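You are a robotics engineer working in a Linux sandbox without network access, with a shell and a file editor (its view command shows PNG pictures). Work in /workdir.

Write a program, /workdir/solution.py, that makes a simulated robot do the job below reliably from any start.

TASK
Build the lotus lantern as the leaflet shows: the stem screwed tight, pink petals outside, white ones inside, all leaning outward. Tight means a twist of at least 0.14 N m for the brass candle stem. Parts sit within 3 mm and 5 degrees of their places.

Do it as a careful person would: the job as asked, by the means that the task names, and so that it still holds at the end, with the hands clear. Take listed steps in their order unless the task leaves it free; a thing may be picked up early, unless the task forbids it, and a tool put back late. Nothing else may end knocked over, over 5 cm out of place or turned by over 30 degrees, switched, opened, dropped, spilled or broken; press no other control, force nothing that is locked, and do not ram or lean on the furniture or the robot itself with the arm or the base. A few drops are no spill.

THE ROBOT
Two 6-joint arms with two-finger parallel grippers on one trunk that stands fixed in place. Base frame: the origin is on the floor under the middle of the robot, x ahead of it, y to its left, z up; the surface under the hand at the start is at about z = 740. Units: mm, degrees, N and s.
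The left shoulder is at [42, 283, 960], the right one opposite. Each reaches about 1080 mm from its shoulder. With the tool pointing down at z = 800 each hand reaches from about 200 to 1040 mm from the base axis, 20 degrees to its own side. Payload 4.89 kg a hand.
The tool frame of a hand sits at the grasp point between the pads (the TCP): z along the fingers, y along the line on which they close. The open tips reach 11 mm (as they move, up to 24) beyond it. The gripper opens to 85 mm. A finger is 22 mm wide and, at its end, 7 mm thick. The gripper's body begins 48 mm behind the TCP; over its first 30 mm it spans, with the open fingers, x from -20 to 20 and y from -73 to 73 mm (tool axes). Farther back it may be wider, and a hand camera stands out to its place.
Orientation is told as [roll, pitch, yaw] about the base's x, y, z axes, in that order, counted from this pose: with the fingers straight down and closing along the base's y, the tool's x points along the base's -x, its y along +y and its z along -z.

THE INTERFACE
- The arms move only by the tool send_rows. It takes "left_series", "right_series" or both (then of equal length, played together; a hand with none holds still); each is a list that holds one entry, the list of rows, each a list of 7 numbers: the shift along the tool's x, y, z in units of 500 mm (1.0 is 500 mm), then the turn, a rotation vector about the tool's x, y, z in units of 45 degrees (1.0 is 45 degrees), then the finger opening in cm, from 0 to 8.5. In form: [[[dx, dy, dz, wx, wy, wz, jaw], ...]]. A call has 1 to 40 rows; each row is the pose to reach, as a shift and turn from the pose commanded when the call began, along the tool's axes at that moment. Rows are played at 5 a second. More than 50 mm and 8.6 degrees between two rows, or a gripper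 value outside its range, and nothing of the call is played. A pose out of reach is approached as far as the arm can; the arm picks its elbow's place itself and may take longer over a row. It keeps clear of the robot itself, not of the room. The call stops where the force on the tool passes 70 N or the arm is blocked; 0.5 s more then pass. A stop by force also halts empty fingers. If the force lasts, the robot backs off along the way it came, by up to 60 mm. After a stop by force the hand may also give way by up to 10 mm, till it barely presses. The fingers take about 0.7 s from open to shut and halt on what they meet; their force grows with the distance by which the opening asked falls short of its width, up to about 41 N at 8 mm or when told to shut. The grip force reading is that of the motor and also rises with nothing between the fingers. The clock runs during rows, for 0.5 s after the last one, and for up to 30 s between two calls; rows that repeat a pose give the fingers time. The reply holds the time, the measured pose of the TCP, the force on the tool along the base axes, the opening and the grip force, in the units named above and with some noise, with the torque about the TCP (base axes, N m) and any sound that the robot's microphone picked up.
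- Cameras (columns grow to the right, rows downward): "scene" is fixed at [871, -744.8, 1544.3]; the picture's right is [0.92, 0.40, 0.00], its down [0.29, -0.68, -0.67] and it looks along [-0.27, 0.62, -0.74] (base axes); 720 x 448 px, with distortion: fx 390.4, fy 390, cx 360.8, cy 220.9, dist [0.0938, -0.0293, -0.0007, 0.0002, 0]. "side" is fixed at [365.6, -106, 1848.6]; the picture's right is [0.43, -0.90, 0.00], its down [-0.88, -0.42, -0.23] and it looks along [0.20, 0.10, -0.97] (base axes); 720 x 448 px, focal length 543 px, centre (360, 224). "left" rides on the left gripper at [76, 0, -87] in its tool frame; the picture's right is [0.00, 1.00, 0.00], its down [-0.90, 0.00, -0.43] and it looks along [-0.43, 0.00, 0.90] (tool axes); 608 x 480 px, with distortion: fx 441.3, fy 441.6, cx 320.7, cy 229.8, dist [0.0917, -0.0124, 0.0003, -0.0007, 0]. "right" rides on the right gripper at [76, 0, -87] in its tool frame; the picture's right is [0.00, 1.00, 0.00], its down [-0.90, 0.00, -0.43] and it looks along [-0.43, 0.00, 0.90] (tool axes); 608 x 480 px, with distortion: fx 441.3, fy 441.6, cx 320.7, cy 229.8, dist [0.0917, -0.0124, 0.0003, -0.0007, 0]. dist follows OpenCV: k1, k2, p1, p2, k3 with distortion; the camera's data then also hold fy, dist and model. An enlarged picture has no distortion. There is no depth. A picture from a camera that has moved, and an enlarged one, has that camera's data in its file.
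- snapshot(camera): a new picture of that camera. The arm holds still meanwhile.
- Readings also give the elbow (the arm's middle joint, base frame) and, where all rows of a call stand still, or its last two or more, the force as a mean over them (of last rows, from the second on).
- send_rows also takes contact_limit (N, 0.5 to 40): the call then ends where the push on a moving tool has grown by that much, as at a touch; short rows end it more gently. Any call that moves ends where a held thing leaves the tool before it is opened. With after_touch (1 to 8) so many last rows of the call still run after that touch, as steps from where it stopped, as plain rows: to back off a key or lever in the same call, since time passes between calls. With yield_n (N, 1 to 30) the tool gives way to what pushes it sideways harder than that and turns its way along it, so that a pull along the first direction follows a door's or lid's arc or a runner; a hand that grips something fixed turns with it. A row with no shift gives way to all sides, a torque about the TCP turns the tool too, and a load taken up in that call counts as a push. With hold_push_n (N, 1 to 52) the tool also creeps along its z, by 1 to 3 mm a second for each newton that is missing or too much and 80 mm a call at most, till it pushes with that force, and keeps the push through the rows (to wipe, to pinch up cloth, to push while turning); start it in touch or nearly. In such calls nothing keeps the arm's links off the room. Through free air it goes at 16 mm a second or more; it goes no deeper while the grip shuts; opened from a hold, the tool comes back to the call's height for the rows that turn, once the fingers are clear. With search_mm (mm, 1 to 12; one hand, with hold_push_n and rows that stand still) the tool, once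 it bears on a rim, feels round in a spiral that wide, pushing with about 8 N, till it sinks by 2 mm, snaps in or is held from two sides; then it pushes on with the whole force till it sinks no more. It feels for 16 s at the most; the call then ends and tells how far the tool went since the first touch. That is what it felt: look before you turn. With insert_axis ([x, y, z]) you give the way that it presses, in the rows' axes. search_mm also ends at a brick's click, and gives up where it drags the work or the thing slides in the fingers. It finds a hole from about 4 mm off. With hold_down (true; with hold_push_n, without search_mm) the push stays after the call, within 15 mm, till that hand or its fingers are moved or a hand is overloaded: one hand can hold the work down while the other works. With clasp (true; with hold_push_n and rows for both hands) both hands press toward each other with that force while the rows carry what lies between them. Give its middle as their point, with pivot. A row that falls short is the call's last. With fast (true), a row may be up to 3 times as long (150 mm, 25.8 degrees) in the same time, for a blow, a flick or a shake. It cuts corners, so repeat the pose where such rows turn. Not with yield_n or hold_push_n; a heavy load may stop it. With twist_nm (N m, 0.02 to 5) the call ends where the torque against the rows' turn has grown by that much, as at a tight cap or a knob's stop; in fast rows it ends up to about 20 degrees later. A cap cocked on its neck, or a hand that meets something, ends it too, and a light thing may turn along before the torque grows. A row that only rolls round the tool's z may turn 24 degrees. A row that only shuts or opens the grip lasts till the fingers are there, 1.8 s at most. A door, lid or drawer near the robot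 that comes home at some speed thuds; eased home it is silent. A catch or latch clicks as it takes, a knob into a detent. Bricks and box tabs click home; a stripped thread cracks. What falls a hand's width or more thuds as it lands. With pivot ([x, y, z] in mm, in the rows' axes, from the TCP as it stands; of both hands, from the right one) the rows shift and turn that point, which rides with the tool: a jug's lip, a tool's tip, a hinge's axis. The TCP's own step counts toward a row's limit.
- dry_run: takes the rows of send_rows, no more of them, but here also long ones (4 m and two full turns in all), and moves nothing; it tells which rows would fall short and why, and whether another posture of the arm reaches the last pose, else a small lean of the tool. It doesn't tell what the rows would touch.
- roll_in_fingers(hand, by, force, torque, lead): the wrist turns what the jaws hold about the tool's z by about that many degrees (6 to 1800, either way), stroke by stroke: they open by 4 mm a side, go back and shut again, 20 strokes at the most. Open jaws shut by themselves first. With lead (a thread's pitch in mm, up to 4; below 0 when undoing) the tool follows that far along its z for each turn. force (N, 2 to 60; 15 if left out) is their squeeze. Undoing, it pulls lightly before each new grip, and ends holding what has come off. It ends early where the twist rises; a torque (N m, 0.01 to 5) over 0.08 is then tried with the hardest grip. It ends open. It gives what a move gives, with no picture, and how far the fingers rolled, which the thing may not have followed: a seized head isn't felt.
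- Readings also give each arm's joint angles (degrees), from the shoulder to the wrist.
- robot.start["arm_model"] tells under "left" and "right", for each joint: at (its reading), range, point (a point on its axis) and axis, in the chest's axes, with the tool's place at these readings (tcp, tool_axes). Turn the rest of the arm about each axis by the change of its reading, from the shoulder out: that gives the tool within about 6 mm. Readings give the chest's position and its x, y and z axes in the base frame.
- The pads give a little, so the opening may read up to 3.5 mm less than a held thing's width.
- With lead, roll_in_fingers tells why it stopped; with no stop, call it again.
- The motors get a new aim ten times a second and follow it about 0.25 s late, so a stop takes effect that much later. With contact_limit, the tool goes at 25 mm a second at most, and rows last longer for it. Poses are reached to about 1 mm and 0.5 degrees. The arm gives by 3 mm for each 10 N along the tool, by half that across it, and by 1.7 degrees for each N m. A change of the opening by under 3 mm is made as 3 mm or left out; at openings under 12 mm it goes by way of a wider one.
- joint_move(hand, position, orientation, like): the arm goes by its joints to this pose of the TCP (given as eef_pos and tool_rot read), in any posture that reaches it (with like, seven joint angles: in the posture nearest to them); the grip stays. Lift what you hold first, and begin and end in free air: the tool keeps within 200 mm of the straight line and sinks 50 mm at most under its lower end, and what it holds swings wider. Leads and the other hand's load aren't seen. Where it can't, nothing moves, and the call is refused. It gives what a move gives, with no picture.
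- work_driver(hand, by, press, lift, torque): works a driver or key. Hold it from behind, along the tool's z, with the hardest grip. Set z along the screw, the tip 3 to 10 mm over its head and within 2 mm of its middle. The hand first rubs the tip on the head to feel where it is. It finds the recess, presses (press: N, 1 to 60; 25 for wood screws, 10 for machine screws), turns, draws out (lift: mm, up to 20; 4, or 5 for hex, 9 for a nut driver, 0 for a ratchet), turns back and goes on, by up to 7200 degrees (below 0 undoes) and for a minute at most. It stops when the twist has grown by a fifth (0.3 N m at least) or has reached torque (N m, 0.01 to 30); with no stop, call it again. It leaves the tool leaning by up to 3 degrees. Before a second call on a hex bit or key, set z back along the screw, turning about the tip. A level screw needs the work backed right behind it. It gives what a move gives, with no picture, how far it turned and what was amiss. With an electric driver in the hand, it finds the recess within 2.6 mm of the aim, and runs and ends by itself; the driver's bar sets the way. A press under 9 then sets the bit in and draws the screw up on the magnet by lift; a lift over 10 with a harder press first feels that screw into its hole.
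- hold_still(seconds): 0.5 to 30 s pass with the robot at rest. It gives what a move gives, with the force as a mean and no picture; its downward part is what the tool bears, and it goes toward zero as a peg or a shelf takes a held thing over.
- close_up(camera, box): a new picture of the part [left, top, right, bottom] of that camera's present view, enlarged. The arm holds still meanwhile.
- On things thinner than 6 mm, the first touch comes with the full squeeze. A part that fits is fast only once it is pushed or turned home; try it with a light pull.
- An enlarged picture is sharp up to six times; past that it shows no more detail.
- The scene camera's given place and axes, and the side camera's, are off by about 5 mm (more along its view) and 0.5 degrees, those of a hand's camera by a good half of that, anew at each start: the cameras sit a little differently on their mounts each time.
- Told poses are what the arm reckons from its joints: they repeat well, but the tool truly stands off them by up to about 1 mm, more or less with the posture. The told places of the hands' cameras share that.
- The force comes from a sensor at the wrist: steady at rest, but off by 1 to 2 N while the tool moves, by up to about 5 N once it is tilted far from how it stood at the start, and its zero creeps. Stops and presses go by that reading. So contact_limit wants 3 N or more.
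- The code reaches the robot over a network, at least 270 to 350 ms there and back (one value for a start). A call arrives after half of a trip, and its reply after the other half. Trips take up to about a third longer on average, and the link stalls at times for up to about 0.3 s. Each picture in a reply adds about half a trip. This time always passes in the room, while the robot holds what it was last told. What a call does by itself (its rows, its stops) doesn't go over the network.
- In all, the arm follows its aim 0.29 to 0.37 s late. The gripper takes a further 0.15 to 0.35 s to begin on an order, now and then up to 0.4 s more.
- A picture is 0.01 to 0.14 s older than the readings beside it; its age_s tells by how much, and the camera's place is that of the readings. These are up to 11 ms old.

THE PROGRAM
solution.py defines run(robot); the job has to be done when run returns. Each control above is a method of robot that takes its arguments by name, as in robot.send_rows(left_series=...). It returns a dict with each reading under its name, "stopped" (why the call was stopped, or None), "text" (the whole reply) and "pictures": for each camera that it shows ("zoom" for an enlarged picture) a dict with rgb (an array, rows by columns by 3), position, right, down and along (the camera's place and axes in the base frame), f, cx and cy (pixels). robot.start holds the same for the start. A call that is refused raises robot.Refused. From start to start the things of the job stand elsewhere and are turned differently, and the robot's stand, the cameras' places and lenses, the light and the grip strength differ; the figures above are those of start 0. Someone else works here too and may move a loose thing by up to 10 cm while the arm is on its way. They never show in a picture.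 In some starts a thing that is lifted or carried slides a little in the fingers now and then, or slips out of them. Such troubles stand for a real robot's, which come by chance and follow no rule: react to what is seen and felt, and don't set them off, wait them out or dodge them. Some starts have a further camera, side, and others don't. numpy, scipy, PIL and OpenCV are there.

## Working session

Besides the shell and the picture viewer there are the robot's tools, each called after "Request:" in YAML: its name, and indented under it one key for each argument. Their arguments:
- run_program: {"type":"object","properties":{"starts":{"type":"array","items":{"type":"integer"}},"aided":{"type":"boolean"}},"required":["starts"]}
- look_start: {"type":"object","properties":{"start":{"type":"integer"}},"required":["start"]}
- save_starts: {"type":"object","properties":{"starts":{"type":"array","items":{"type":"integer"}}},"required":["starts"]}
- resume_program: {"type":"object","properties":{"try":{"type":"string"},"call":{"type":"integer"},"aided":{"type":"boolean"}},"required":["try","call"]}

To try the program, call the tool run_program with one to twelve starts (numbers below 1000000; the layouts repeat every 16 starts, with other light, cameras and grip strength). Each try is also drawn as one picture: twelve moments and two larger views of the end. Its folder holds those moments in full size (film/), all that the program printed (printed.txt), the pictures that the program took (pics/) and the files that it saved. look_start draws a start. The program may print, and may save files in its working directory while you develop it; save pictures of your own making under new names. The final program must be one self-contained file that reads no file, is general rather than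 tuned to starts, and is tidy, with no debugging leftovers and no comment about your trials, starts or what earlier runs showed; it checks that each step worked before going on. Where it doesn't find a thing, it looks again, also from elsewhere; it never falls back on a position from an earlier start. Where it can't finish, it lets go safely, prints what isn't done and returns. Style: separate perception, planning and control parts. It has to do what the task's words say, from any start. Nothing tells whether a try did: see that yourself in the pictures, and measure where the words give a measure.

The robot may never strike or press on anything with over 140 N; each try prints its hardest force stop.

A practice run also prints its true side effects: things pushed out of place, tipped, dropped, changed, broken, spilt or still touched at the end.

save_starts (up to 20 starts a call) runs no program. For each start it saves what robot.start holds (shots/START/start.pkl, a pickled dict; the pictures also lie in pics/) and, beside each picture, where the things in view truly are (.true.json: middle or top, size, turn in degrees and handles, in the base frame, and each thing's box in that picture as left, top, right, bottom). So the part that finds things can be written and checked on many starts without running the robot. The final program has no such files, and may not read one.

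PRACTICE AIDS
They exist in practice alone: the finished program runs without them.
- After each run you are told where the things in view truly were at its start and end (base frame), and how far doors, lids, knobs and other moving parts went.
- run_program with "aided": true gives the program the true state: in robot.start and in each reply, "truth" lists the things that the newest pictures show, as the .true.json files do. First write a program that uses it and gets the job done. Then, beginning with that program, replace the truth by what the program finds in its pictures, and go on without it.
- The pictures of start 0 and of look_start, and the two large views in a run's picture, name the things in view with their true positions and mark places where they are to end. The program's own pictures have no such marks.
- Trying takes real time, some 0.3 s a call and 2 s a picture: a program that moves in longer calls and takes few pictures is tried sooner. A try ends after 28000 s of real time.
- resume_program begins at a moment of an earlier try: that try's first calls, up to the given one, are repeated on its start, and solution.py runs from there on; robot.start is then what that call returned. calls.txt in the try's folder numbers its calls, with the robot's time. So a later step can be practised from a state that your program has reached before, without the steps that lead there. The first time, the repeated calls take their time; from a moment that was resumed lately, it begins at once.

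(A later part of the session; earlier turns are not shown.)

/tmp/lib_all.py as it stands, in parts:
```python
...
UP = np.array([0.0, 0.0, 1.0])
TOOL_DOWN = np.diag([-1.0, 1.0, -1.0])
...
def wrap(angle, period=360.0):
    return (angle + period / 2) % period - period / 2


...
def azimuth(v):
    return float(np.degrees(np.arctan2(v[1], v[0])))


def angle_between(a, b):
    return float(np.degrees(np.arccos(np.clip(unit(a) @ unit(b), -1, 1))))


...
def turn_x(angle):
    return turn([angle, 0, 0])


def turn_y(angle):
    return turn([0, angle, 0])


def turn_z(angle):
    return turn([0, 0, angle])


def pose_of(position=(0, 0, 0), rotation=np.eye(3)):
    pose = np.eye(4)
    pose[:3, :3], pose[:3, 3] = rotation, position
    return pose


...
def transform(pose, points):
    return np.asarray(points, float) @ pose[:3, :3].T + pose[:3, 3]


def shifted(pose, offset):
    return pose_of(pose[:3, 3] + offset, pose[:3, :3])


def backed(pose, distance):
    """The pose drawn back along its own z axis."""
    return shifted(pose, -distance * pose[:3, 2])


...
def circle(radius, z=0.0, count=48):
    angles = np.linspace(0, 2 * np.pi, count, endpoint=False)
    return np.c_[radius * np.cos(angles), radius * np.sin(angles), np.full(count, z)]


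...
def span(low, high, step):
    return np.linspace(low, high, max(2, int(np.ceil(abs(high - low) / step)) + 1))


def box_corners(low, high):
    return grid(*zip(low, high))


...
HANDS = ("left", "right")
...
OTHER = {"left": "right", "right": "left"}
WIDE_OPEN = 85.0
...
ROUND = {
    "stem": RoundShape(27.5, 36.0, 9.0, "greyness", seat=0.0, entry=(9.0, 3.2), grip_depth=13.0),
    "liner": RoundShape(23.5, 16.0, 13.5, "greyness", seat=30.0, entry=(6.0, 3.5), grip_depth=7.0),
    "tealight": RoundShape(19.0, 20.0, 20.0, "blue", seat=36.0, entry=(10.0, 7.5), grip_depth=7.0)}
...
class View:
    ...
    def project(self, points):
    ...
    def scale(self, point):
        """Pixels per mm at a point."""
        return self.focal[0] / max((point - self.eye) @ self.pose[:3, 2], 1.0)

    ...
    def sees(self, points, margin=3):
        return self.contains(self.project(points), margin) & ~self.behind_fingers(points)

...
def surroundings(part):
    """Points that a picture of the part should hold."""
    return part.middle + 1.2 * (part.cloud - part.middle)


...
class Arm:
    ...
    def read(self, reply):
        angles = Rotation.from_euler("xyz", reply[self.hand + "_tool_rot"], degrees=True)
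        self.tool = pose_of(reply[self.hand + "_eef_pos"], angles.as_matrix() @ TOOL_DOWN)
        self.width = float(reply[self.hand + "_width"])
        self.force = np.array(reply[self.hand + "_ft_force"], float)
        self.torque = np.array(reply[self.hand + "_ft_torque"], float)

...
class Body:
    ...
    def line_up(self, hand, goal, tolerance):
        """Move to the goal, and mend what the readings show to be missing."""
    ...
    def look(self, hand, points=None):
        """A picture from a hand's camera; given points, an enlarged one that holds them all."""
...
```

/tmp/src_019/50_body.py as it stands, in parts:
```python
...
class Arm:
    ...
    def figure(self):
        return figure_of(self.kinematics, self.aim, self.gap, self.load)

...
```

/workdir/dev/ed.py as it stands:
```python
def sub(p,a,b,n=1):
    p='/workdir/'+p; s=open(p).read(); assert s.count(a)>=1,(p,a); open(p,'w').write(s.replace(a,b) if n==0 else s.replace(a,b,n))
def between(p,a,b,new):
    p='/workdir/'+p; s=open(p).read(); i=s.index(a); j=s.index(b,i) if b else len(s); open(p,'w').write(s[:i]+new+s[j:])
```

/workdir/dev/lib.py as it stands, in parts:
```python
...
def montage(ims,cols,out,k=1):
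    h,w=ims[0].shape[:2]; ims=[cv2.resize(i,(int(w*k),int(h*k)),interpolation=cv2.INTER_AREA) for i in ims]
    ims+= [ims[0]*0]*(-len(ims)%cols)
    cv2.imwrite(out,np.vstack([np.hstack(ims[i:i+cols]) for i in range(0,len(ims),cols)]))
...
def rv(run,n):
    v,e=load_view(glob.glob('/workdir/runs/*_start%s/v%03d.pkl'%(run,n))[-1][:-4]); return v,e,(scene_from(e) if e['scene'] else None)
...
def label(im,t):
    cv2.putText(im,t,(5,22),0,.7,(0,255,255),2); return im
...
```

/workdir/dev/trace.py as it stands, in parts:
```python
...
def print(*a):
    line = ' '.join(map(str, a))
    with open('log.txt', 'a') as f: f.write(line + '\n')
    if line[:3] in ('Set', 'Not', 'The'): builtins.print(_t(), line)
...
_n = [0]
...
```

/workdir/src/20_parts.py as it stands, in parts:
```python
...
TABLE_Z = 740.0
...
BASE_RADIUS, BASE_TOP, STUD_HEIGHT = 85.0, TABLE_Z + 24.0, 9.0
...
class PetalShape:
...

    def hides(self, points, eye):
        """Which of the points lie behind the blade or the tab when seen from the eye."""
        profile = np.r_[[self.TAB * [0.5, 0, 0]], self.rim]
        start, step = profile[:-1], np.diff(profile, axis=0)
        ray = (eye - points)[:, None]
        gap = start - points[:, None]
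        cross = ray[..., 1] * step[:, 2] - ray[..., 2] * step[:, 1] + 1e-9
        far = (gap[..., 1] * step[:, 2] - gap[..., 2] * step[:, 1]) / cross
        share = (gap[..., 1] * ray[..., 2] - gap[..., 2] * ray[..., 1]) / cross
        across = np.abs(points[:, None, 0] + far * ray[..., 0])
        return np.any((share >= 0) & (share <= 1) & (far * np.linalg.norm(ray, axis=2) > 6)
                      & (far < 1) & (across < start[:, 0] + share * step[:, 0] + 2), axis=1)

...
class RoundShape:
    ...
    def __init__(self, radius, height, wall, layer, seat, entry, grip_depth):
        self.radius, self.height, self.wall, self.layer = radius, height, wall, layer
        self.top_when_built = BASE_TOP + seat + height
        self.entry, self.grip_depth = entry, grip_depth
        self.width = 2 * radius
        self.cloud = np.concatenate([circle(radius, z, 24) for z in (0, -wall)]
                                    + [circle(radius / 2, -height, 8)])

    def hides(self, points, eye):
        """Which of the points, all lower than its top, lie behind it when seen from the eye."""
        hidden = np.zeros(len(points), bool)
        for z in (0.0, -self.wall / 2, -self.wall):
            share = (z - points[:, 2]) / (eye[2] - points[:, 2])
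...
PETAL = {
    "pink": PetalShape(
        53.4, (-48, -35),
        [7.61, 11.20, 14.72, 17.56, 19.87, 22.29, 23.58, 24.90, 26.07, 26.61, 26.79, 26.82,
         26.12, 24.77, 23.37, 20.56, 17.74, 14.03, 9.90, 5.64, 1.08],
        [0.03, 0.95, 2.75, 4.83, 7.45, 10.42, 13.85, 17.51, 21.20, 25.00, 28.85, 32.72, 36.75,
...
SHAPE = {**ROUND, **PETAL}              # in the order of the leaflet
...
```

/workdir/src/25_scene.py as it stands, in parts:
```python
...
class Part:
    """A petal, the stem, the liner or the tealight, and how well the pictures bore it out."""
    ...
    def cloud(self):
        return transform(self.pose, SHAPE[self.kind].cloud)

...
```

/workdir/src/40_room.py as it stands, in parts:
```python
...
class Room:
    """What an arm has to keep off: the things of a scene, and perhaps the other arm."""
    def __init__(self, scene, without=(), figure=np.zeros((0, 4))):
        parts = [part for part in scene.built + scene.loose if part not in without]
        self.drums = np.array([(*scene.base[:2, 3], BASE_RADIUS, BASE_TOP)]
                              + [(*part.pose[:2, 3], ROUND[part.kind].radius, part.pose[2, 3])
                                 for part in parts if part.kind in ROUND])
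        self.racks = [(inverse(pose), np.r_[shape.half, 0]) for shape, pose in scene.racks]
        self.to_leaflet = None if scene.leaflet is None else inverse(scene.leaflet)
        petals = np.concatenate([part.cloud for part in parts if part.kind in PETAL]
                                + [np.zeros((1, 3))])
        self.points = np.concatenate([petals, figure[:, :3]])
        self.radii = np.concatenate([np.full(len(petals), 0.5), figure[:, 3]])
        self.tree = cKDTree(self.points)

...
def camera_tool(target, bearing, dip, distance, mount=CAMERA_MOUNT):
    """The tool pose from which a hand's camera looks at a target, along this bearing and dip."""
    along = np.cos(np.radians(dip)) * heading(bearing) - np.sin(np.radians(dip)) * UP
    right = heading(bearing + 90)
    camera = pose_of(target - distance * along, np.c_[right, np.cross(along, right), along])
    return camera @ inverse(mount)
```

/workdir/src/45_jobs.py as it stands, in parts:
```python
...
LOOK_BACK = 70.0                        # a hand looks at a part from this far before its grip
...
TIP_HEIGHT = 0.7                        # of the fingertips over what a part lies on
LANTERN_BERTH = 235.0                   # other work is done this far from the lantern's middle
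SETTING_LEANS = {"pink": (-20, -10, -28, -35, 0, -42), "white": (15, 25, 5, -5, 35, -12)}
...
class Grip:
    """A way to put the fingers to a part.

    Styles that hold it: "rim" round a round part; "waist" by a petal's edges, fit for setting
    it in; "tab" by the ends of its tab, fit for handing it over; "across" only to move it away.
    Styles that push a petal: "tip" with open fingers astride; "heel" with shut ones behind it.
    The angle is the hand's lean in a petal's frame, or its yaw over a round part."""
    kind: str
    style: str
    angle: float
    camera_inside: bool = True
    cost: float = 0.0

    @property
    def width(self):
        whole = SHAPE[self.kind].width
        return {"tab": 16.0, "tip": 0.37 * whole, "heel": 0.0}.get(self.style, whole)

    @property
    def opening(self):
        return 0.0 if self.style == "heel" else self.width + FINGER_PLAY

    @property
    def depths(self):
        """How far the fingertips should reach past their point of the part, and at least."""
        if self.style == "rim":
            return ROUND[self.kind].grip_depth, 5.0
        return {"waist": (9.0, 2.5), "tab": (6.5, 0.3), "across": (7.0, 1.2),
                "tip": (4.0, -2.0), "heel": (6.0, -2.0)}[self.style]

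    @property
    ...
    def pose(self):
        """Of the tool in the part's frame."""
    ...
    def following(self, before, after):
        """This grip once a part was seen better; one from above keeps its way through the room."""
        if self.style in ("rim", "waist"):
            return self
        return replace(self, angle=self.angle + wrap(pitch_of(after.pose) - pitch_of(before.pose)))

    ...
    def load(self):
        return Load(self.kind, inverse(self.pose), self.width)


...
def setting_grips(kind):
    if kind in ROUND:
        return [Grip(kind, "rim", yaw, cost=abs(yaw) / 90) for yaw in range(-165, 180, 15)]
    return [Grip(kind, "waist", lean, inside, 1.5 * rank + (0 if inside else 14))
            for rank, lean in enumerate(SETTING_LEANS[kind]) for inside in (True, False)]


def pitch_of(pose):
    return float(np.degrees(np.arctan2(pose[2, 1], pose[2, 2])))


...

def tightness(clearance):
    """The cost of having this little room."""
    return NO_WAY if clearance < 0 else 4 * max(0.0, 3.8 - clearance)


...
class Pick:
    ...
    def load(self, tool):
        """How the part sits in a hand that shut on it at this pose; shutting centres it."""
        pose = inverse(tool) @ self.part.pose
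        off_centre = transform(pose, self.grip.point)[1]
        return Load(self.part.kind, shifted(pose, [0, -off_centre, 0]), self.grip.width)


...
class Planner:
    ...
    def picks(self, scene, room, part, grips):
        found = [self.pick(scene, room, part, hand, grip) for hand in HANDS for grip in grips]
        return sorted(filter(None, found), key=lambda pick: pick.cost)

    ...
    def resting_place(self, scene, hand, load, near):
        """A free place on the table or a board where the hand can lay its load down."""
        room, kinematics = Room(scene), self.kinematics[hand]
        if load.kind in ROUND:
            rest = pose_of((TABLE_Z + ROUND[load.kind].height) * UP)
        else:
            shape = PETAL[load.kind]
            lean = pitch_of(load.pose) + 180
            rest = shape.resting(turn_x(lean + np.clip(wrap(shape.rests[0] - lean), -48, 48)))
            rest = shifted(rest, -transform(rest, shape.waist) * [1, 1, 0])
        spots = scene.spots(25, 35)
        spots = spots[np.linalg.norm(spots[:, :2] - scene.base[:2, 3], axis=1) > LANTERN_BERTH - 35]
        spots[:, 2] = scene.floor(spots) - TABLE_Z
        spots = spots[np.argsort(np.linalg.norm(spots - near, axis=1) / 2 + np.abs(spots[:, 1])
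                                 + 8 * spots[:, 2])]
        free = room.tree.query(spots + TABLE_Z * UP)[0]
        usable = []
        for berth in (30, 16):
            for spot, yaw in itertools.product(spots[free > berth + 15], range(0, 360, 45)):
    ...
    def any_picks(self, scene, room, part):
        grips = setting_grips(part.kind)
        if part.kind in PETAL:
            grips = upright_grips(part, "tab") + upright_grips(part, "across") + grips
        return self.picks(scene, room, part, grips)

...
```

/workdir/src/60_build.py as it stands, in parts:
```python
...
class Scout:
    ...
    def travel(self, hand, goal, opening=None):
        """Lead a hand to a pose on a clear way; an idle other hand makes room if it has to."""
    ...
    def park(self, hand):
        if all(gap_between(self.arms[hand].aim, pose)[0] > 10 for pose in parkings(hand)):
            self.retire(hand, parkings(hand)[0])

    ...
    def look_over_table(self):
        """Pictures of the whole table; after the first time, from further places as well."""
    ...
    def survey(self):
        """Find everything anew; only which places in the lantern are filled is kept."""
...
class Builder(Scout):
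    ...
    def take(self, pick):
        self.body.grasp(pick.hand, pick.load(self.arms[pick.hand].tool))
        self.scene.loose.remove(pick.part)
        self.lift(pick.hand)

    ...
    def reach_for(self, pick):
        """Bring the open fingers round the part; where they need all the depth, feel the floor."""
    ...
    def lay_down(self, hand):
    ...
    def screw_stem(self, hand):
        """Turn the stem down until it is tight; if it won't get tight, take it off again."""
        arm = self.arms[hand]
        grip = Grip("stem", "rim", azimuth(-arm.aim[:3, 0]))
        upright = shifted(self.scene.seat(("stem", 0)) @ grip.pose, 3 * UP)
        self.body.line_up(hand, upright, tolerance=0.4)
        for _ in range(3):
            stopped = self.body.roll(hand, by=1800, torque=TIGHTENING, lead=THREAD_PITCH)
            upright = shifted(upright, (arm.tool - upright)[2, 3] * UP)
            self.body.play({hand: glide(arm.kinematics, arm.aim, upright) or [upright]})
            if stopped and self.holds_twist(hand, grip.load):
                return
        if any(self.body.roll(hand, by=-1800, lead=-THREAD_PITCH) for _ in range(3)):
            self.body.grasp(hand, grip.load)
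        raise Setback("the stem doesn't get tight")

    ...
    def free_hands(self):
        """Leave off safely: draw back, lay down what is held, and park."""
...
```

View /tmp/m.png

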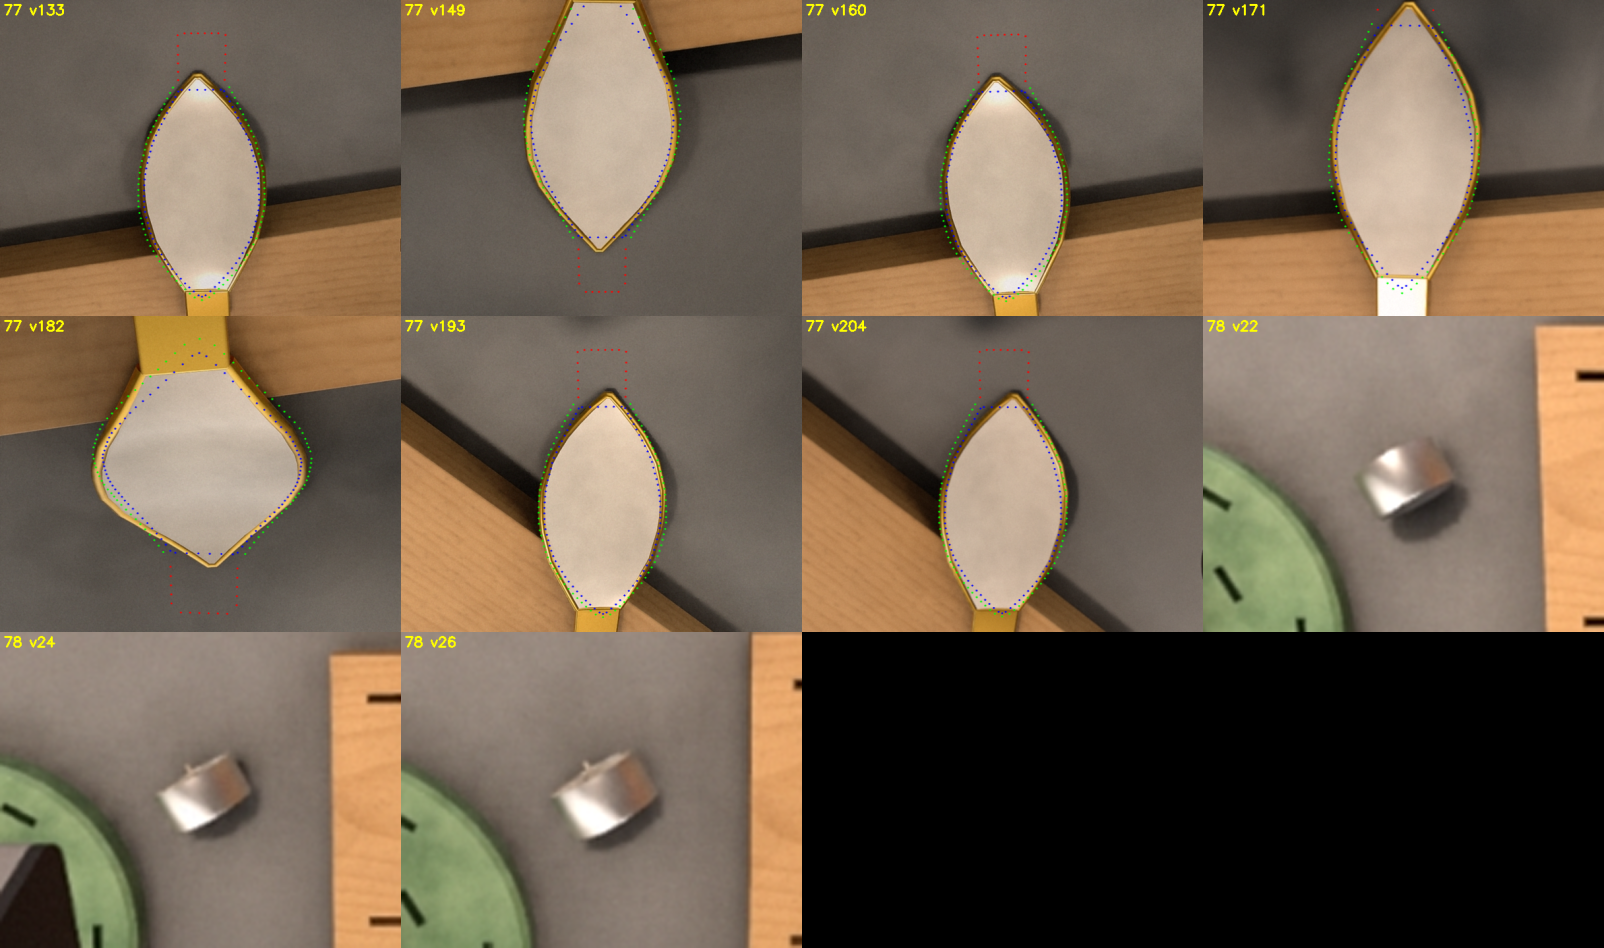

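```bash
cd /workdir; grep -h -A3 "left the" runs/020_start74/log.txt runs/019_start73/log.txt 2>/dev/null| cut -c1-160 | head -30; grep -h "JOB stem" runs/020_start74/log.txt; cat > /tmp/a.py <<'E'
exec(open('/workdir/dev/lib.py').read())
ims=[]
for run in (77,78,74):
  v,e,sc=rv(run,13)
  for kind in ROUND:
    p=[p for p in sc.loose if p.kind==kind][0]
    c=[]
    for n in range(1,13):
        v,e,_=rv(run,n)
        if v.sees(p.cloud).mean()>0.9: c.append((-(v.eye-p.middle)[2]/np.linalg.norm(v.eye-p.middle),n))
    v,e,_=rv(run,max(c)[1]); P=p.middle-[0,0,10]
    c=v.project(P)[0].astype(int); w=int(45*v.scale(P)); x0=np.clip(c[0]-w,0,v.size[0]-2*w); y0=np.clip(c[1]-w,0,v.size[1]-2*w)
    ims.append(label(cv2.resize(v.rgb[y0:y0+2*w,x0:x0+2*w,::-1],(300,300),interpolation=cv2.INTER_CUBIC),'%d %s'%(run,kind)))
for run,n in ((77,13),(77,24),(77,25),(77,26),(77,27),(77,30)):
    v,e,_=rv(run,n); ims.append(cv2.resize(v.rgb[:,64:-64,::-1],(300,300),interpolation=cv2.INTER_AREA))
montage(ims,5,'/tmp/m.png',1)
E
OMP_NUM_THREADS=1 python3 /tmp/a.py; ls v pics dev; cat shots/0/pics/000_side.true.json | head -c 1500
```

```text
  66   !! stopped in row 5 (right hand): the held thing left the tool; the commanded pose is now the measured one []
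Setback: the stem left the right hand.
  88   base v23 0.85 1036 [-0.5 -0.1  0.1]
  88 SURVEY v23 base [ 700.8 -135.3] 31.3 leaflet True racks 2 s0.83 l0.89 t0.96 p0.66 p0.60 p0.60 p0.56 p0.52 p0.47 w0.65 w0.64 w0.64 w0.63 w0.62 w0.59
  88 JOB stem [ 432. -107.  776.] 0.83 right rim 15 in c3 -> ('stem', 0)  None cpu 16
--
 948   !! stopped in row 5 (right hand): the held thing left the tool; the commanded pose is now the measured one []
Setback: the white petal left the right hand.
 971   seated v94 ('pink', 2) 0.68 [-0.5 -0.9  0.9] [-4.2  0.5  0. ]
 971   seated v94 ('pink', 4) 0.69 [ 0.5 -1.4 -0.3] [-3.1  0.4  0.5]
 971   seated v94 ('pink', 3) 0.72 [-0.4 -0.7  1. ] [-3.3  0.8 -0.2]
  46 JOB stem [ 432. -108.  776.] 0.86 right rim 0 in c-0 -> ('stem', 0)  None cpu 7
  88 JOB stem [ 432. -107.  776.] 0.83 right rim 15 in c3 -> ('stem', 0)  None cpu 16
dev:
basefit.py
build.sh
dims.py
e1.py
e2.py
e3.py
e4.py
e5.py
ed.py
explib.py
lib.py
mont.py
ortho.py
pink.pkl
pink2.pkl
shapefit.py
shapefit2.py
t_find.py
t_kin.py
t_mock.py
t_plan.py
trace.py
white.pkl
white2.pkl
x1.py
x2.py
x3.py
x4.py
x5.py
x6.py
x7.py
x8.py
xl.py

pics:

v:
a.png
b.png
find_0.png
find_10.png
find_2.png
find_8.png
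fit_pl0.png
fit_pl4.png
fit_pr0.png
fit_pr1.png
fit_pr2.png
fit_ps0.png
fit_ps1.png
fit_ps2.png
fit_ps3.png
fit_ps4.png
fit_ps5.png
fit_wl0.png
fit_wl2.png
fit_wl3.png
fit_wl4.png
fit_wr0.png
fit_wr1.png
fit_wr2.png
fit_ws0.png
fit_ws1.png
fit_ws2.png
fit_ws3.png
fit_ws4.png
hand0.png
hand1.png
hand2.png
hand3.png
m.png
m2.png
pink.txt
s2.png
s6.png
scene0.png
scene1.png
scene2.png
scene3.png
sf_pink.png
sf_white.png
side0.png
side1.png
side2.png
side3.png
white.txt
{"time_s": 0.0, "things": [{"name": "lantern base", "centre": [703.0, -14.0, 756.0], "size": [170.0, 170.0, 33.0], "yaw": 96.0, "tilt": 0, "foot_top_z": [740.0, 773.0], "box": [349, 142, 431, 222]}, {"name": "amber glass liner", "centre": [779.0, 142.0, 748.0], "size": [47.0, 47.0, 16.0], "yaw": 57.0, "tilt": 0, "foot_top_z": [740.0, 756.0], "box": [327, 110, 349, 133]}, {"name": "tall tealight", "centre": [456.0, -327.0, 750.0], "size": [38.0, 38.0, 20.0], "yaw": -15.0, "tilt": 0, "foot_top_z": [740.0, 760.0], "box": [471, 347, 493, 368]}, {"name": "pink petal", "centre": [661.0, 338.0, 752.0], "size": [54.0, 69.0, 75.0], "yaw": 120.0, "tilt": 35, "foot_top_z": [702.0, 803.0], "box": [217, 110, 244, 150]}, {"name": "pink petal", "centre": [821.0, 291.0, 742.0], "size": [54.0, 69.0, 75.0], "yaw": -153.0, "tilt": 48, "foot_top_z": [691.0, 792.0], "box": [264, 65, 309, 89]}, {"name": "pink petal", "centre": [445.0, 22.0, 742.0], "size": [54.0, 69.0, 75.0], "yaw": -72.0, "tilt": 48, "foot_top_z": [691.0, 792.0], "box": [305, 260, 334, 311]}, {"name": "pink petal", "centre": [466.0, 183.0, 742.0], "size": [54.0, 69.0, 75.0], "yaw": -22.0, "tilt": 48, "foot_top_z": [691.0, 792.0], "box": [236, 224, 272, 263]}, {"name": "pink petal", "centre": [449.0, 302.0, 742.0], "size": [54.0, 69.0, 75.0], "yaw": 119.0, "tilt":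 48, "foot_top_z": [691.0, 792.0], "box": [184, 201, 212, 249]}, {"name": "pink petal", "centre": [547.0, 342.0, 752.0], "size": [54.0, 69.0, 75.0], "yaw": 118.0, "tilt":
```

View /tmp/m.png

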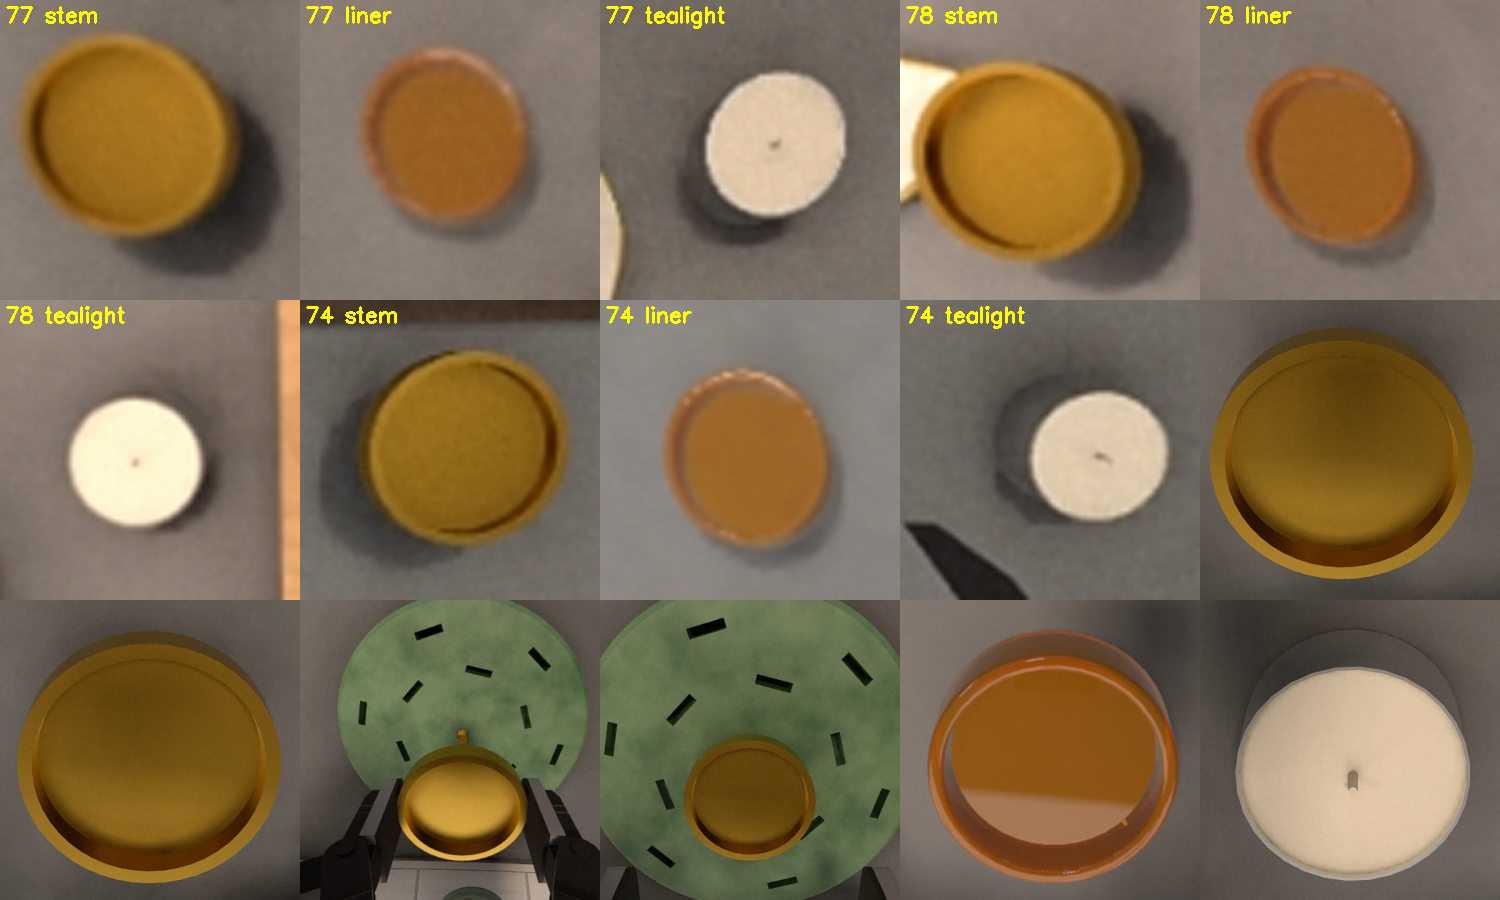

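```bash
cd /workdir; cp -r src /tmp/src_v20; cat > /tmp/e.py <<'E'
exec(open('/workdir/dev/ed.py').read())
sub('src/20_parts.py','''        self.cloud = np.concatenate([circle(radius, z, 24) for z in (0, -wall)]
                                    + [circle(radius / 2, -height, 8)])
''','''        self.cloud = np.concatenate([circle(radius, z, 24) for z in (0, -wall)]
                                    + [circle(radius / 2, -height, 8)])

    def resting(self, rotation, floor=TABLE_Z):
        """The pose, at the origin of the floor plan, in which it touches a floor so turned."""
        return pose_of([0, 0, floor - (self.cloud @ rotation[2]).min()], rotation)
''')
sub('src/25_scene.py','''    def hides(self, points, eye):
        to_part''','''    @property
    def tipped(self):
        """Whether it is a round part that doesn't stand upright."""
        return self.kind in ROUND and self.pose[2, 2] < 0.95

    def hides(self, points, eye):
        to_part''')
sub('src/40_room.py','''        self.drums = np.array([(*scene.base[:2, 3], BASE_RADIUS, BASE_TOP)]
                              + [(*part.pose[:2, 3], ROUND[part.kind].radius, part.pose[2, 3])
                                 for part in parts if part.kind in ROUND])
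''','''        drums = [part for part in parts if part.kind in ROUND and not part.tipped]
        self.drums = np.array([(*scene.base[:2, 3], BASE_RADIUS, BASE_TOP)]
                              + [(*part.pose[:2, 3], ROUND[part.kind].radius, part.pose[2, 3])
                                 for part in drums])
''')
sub('src/40_room.py','''        petals = np.concatenate([part.cloud for part in parts if part.kind in PETAL]
                                + [np.zeros((1, 3))])
        self.points = np.concatenate([petals, figure[:, :3]])
        self.radii = np.concatenate([np.full(len(petals), 0.5), figure[:, 3]])
''','''        others = np.concatenate([part.cloud for part in parts if part not in drums]
                                + [np.zeros((1, 3))])
        self.points = np.concatenate([others, figure[:, :3]])
        self.radii = np.concatenate([np.full(len(others), 0.5), figure[:, 3]])
''')
between('src/45_jobs.py','''    Styles that hold it:''','''    @property
    def width(self):''','''    For a round part: "rim" from its top; "flank" across it while it lies tipped.
    For a petal: "waist" by its edges, fit for setting it in; "tab" by the ends of its tab, fit
    for handing it over; "across" only to move it away; and, to push it, "tip" with open fingers
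    astride and "heel" with shut ones behind it.
    The hand leans by `angle` about the part's x axis, and is turned by `yaw` about its z axis."""
    kind: str
    style: str
    angle: float = 0.0
    camera_inside: bool = True
    cost: float = 0.0
    yaw: float = 0.0

''')
sub('src/45_jobs.py','''        return {"waist": (9.0, 2.5), "tab": (6.5, 0.3), "across": (7.0, 1.2),
                "tip": (4.0, -2.0), "heel": (6.0, -2.0)}[self.style]''','''        return {"flank": (5.0, 1.0), "waist": (9.0, 2.5), "tab": (6.5, 0.3), "across": (7.0, 1.2),
                "tip": (4.0, -2.0), "heel": (6.0, -2.0)}[self.style]''')
sub('src/45_jobs.py','''        if self.style == "rim":
            return np.zeros(3)
        shape = PETAL[self.kind]
''','''        shape = SHAPE[self.kind]
        if self.kind in ROUND:
            return -shape.wall / 2 * UP * (self.style == "flank")
''')
sub('src/45_jobs.py','''        if self.style == "rim":
            rotation = turn_z(self.angle)
        else:
            rotation = turn_x(-self.angle) @ turn_z(90 if self.camera_inside else -90)
''','''        rotation = turn_z(self.yaw) @ turn_x(-self.angle) @ turn_z(90 if self.camera_inside else -90)
''')
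sub('src/45_jobs.py','''        if self.style in ("rim", "waist"):
            return self''','''        if self.style in ("rim", "flank", "waist"):
            return self''')
sub('src/45_jobs.py','''        return [Grip(kind, "rim", yaw, cost=abs(yaw) / 90) for yaw in range(-165, 180, 15)]''',
'''        return [Grip(kind, "rim", cost=abs(yaw) / 90, yaw=yaw - 90) for yaw in range(-165, 180, 15)]''')
sub('src/45_jobs.py','''def tightness(clearance):''','''def righting_grips(part):
    """Grips on a tipped part from the side of its top; the more they lean, the farther it turns."""
    pitch = angle_between(part.pose[:3, 2], UP)
    return [Grip(part.kind, "flank", pitch - lean, cost=max(0, pitch - lean - MOST_LEAN) / 3, yaw=yaw)
            for lean in (40, 32, 24, 12, 0) for yaw in (range(0, 360, 45) if pitch > 170 else [0])]


def tightness(clearance):''')
sub('src/45_jobs.py','''LANTERN_BERTH = 235.0 ''','''MOST_LEAN = 48.0                        # of a hand that lays something down
LANTERN_BERTH = 235.0 ''')
sub('src/45_jobs.py','''            rest = pose_of((TABLE_Z + ROUND[load.kind].height) * UP)
        else:
            shape = PETAL[load.kind]
            lean = pitch_of(load.pose) + 180
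            rest = shape.resting(turn_x(lean + np.clip(wrap(shape.rests[0] - lean), -48, 48)))
            rest = shifted(rest, -transform(rest, shape.waist) * [1, 1, 0])
''','''            leaning = [turn_y(lean) @ TOOL_DOWN @ load.pose[:3, :3]
                       for lean in span(-MOST_LEAN, MOST_LEAN, 2)]
            rest = shape.resting(max(leaning, key=lambda rotation: rotation[2, 2]))
        else:
            lean = pitch_of(load.pose) + 180
            lean += np.clip(wrap(shape.rests[0] - lean), -MOST_LEAN, MOST_LEAN)
            rest = shape.resting(turn_x(lean))
        rest = shifted(rest, -Part(load.kind, rest).middle * [1, 1, 0])
''')
sub('src/45_jobs.py','''        room, kinematics = Room(scene), self.kinematics[hand]
        if load.kind in ROUND:
            leaning''','''        room, kinematics, shape = Room(scene), self.kinematics[hand], SHAPE[load.kind]
        if load.kind in ROUND:
            leaning''')
sub('src/45_jobs.py','''        grips = setting_grips(part.kind)
        if part.kind in PETAL:
            grips = upright''','''        grips = righting_grips(part) if part.tipped else setting_grips(part.kind)
        if part.kind in PETAL:
            grips = upright''')
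sub('src/60_build.py','''Grip("stem", "rim", azimuth(-arm.aim[:3, 0]))''','''Grip("stem", "rim", yaw=azimuth(-arm.aim[:3, 0]) - 90)''')
E
python3 /tmp/e.py; cat dev/ed.py; cat > dev/y1.py <<'E'
# data: tip the round parts over, picture them
_src_rest = Planner.resting_place
_max = max
def _truth(b, kind):
    for h in HANDS:
        r = b.body.robot.snapshot(camera=h)
        for t in r.get('truth', []):
            if kind in t['name']: return t
def _tip(b, part, grips):
    global max
    pick = b.planner.picks(b.scene, Room(b.scene), part, grips)[0]
    hand = pick.hand
    b.park(OTHER[hand]); b.travel(hand, backed(pick.tool, LOOK_BACK), WIDE_OPEN)
    b.body.look(hand, surroundings(part)); print('pre', part.kind, _n[0])
    b.arms[hand].opening = pick.grip.opening
    b.body.line_up(hand, backed(pick.tool, 36), tolerance=1.0); b.reach_for(pick); b.take(pick)
    def mx(*a, **k):
        if len(a) == 1 and isinstance(a[0], list) and len(a[0]) == 49 and 'key' in k: return min(*a, **k)
        return _max(*a, **k)
    max = mx
    b.lay_down(hand)
    max = _max
    p = b.scene.loose[-1]
    t = _truth(b, part.kind); print('laid', part.kind, p.pose[:3, 3], p.pose[:3, 2], t)
    if t:
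        az = azimuth(p.pose[:3, 2]); R = turn_z(az + 90) @ turn_x(t['tilt'])
        b.scene.loose[-1] = p = Part(p.kind, pose_of(np.array(t['centre']) + R[:, 2] * SHAPE[p.kind].height / 2, R))
    print('POSE', part.kind, p.pose.round(3).tolist())
    for bearing in (0, 60, -60, 120, -120):
        try:
            b.travel(hand, camera_tool(p.cloud.mean(0), bearing, 48, 230), WIDE_OPEN)
            b.body.look(hand, p.cloud.mean(0) + box_corners([-35] * 3, [35] * 3)); print('around', part.kind, _n[0])
        except Setback as s: print('skip', s)
    b.park(hand)
def run(robot):
    b = Builder(robot); b.survey()
    for stage in (0, 1):
        for kind in ROUND:
            part = [p for p in b.scene.loose if p.kind == kind][0]
            pitch = angle_between(part.pose[:3, 2], UP)
            grips = ([Grip(kind, 'flank', l, False, (40 - l) / 3, y) for l in (-40, -32, -24) for y in range(0, 360, 45)] if 0 else
                     [Grip(kind, 'flank', pitch + l, False, (40 - l) / 3, y) for l in (40, 32, 24, 12) for y in (range(0, 360, 45) if stage == 0 else [0])])
            try: _tip(b, part, grips)
            except (Setback, IndexError) as s:
                print('Setback', repr(s)); b.free_hands()
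        b.look_over_table(); print('stage', stage, 'survey to', _n[0])
E
dev/build.sh dev/trace.py dev/y1.py
```

```text
def sub(p,a,b,n=1):
    p='/workdir/'+p; s=open(p).read(); assert s.count(a)>=1,(p,a); open(p,'w').write(s.replace(a,b) if n==0 else s.replace(a,b,n))
def between(p,a,b,new):
    p='/workdir/'+p; s=open(p).read(); i=s.index(a); j=s.index(b,i) if b else len(s); open(p,'w').write(s[:i]+new+s[j:])
2869 solution.py
```

Request:
run_program:
  starts: [0,3,22]
  aided: true

```text
start 0: the program crashed; ended at 267 s after 128 calls; force stops 0; side effects: none; picture: runs/021_start0/film.png
truly, at the start (base frame, mm): lantern base middle [703.0, -14.0, 756.0], turned 96.0 degrees; amber glass liner middle [779.0, 142.0, 748.0], turned 57.0 degrees; tall tealight middle [456.0, -327.0, 750.0], turned -15.0 degrees; pink petal middle [661.0, 338.0, 752.0], turned 120.0 degrees; pink petal middle [821.0, 291.0, 742.0], turned -153.0 degrees; pink petal middle [445.0, 22.0, 742.0], turned -72.0 degrees; pink petal middle [466.0, 183.0, 742.0], turned -22.0 degrees; pink petal middle [449.0, 302.0, 742.0], turned 119.0 degrees; pink petal middle [547.0, 342.0, 752.0], turned 118.0 degrees; white petal middle [537.0, 11.0, 746.0], turned -92.0 degrees; white petal middle [467.0, -433.0, 746.0], turned 84.0 degrees; white petal middle [577.0, -534.0, 746.0], turned 105.0 degrees; white petal middle [767.0, -272.0, 746.0], turned 170.0 degrees; white petal middle [514.0, -105.0, 746.0], turned 7.0 degrees; white petal middle [653.0, -176.0, 746.0], turned 152.0 degrees; brass candle stem middle [451.0, -251.0, 758.0], turned -130.0 degrees
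truly, at the end (base frame, mm): lantern base middle [703.0, -14.0, 756.0], turned 96.0 degrees; amber glass liner middle [777.0, 144.0, 748.0], turned 55.0 degrees; tall tealight middle [438.0, -151.0, 759.0], turned -90.0 degrees; pink petal middle [661.0, 338.0, 752.0], turned 120.0 degrees; pink petal middle [821.0, 291.0, 742.0], turned -153.0 degrees; pink petal middle [445.0, 22.0, 742.0], turned -72.0 degrees; pink petal middle [466.0, 183.0, 742.0], turned -22.0 degrees; pink petal middle [449.0, 302.0, 742.0], turned 119.0 degrees; pink petal middle [547.0, 342.0, 752.0], turned 118.0 degrees; white petal middle [537.0, 11.0, 746.0], turned -92.0 degrees; white petal middle [467.0, -433.0, 746.0], turned 84.0 degrees; white petal middle [577.0, -534.0, 746.0], turned 105.0 degrees; white petal middle [767.0, -272.0, 746.0], turned 170.0 degrees; white petal middle [514.0, -105.0, 746.0], turned 7.0 degrees; white petal middle [653.0, -176.0, 746.0], turned 152.0 degrees; brass candle stem middle [445.0, -73.0, 758.0], turned 91.0 degrees
 128 Setback Setback('the liner left the left hand')
Traceback (most recent call last):
  File "solution.py", line 2862, in run
    part = [p for p in b.scene.loose if p.kind == kind][0]
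           ~~~~~~~~~~~~~~~~~~~~~~~~~~~~~~~~~~~~~~~~~~~~^^^
IndexError: list index out of range

start 3: the program ran to its end; ended at 402 s after 188 calls; force stops 0; side effects: none; picture: runs/021_start3/film.png
truly, at the start (base frame, mm): lantern base middle [647.0, -65.0, 756.0], turned -90.0 degrees; amber glass liner middle [484.0, -10.0, 748.0], turned 127.0 degrees; tall tealight middle [555.0, 64.0, 750.0], turned -69.0 degrees; pink petal middle [571.0, 306.0, 781.0], turned -90.0 degrees; pink petal middle [463.0, 338.0, 742.0], turned 123.0 degrees; pink petal middle [536.0, 230.0, 752.0], turned -62.0 degrees; pink petal middle [774.0, 349.0, 742.0], turned -7.0 degrees; pink petal middle [781.0, 249.0, 742.0], turned 180.0 degrees; pink petal middle [699.0, 125.0, 752.0], turned 28.0 degrees; white petal middle [472.0, -100.0, 746.0], turned 97.0 degrees; white petal middle [440.0, -181.0, 746.0], turned -92.0 degrees; white petal middle [544.0, -539.0, 746.0], turned -94.0 degrees; white petal middle [498.0, -272.0, 746.0], turned -107.0 degrees; white petal middle [762.0, -362.0, 792.0], turned -86.0 degrees; white petal middle [643.0, -232.0, 751.0], turned -27.0 degrees; brass candle stem middle [510.0, -393.0, 758.0], turned 23.0 degrees
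truly, at the end (base frame, mm): lantern base middle [647.0, -65.0, 756.0], turned -90.0 degrees; amber glass liner middle [819.0, 76.0, 748.0], turned -134.0 degrees; tall tealight middle [793.0, 147.0, 750.0], turned -117.0 degrees; pink petal middle [571.0, 306.0, 781.0], turned -90.0 degrees; pink petal middle [463.0, 338.0, 742.0], turned 123.0 degrees; pink petal middle [536.0, 230.0, 752.0], turned -62.0 degrees; pink petal middle [774.0, 349.0, 742.0], turned -7.0 degrees; pink petal middle [781.0, 249.0, 742.0], turned 180.0 degrees; pink petal middle [699.0, 125.0, 752.0], turned 28.0 degrees; white petal middle [472.0, -100.0, 746.0], turned 97.0 degrees; white petal middle [440.0, -181.0, 746.0], turned -92.0 degrees; white petal middle [544.0, -539.0, 746.0], turned -94.0 degrees; white petal middle [498.0, -272.0, 746.0], turned -107.0 degrees; white petal middle [762.0, -362.0, 792.0], turned -86.0 degrees; white petal middle [643.0, -232.0, 751.0], turned -27.0 degrees; brass candle stem middle [470.0, 47.0, 758.0], turned -120.0 degrees
 316 Setback IndexError('list index out of range')

start 22: the program crashed; ended at 221 s after 102 calls; force stops 0; side effects: none; picture: runs/021_start22/film.png
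truly, at the start (base frame, mm): lantern base middle [556.0, -104.0, 756.0], turned 99.0 degrees; amber glass liner middle [392.0, -7.0, 748.0], turned 107.0 degrees; tall tealight middle [383.0, -97.0, 750.0], turned 8.0 degrees; pink petal middle [573.0, 324.0, 752.0], turned -161.0 degrees; pink petal middle [410.0, 327.0, 752.0], turned -133.0 degrees; pink petal middle [402.0, 138.0, 752.0], turned -69.0 degrees; pink petal middle [360.0, 231.0, 742.0], turned -101.0 degrees; pink petal middle [717.0, 259.0, 742.0], turned 26.0 degrees; pink petal middle [632.0, 55.0, 742.0], turned -39.0 degrees; white petal middle [543.0, 57.0, 746.0], turned 13.0 degrees; white petal middle [327.0, -358.0, 746.0], turned 89.0 degrees; white petal middle [578.0, -502.0, 746.0], turned -92.0 degrees; white petal middle [321.0, -308.0, 746.0], turned -25.0 degrees; white petal middle [384.0, -488.0, 746.0], turned -148.0 degrees; white petal middle [389.0, -343.0, 746.0], turned 177.0 degrees; brass candle stem middle [387.0, -178.0, 758.0], turned 80.0 degrees
truly, at the end (base frame, mm): lantern base middle [556.0, -104.0, 756.0], turned 99.0 degrees; amber glass liner middle [365.0, -4.0, 764.0], turned 84.0 degrees; tall tealight middle [415.0, 47.0, 759.0], turned -90.0 degrees; pink petal middle [573.0, 324.0, 752.0], turned -161.0 degrees; pink petal middle [410.0, 327.0, 752.0], turned -133.0 degrees; pink petal middle [402.0, 138.0, 752.0], turned -69.0 degrees; pink petal middle [360.0, 231.0, 742.0], turned -101.0 degrees; pink petal middle [717.0, 259.0, 742.0], turned 26.0 degrees; pink petal middle [632.0, 55.0, 742.0], turned -39.0 degrees; white petal middle [543.0, 57.0, 746.0], turned 13.0 degrees; white petal middle [327.0, -358.0, 746.0], turned 89.0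 degrees; white petal middle [578.0, -502.0, 746.0], turned -92.0 degrees; white petal middle [321.0, -308.0, 746.0], turned -25.0 degrees; white petal middle [384.0, -488.0, 746.0], turned -148.0 degrees; white petal middle [389.0, -343.0, 746.0], turned 177.0 degrees; brass candle stem middle [420.0, -175.0, 760.0], turned 85.0 degrees
  67 Setback Setback('the stem left the right hand')
Traceback (most recent call last):
  File "solution.py", line 2862, in run
    part = [p for p in b.scene.loose if p.kind == kind][0]
           ~~~~~~~~~~~~~~~~~~~~~~~~~~~~~~~~~~~~~~~~~~~~^^^
IndexError: list index out of range
```

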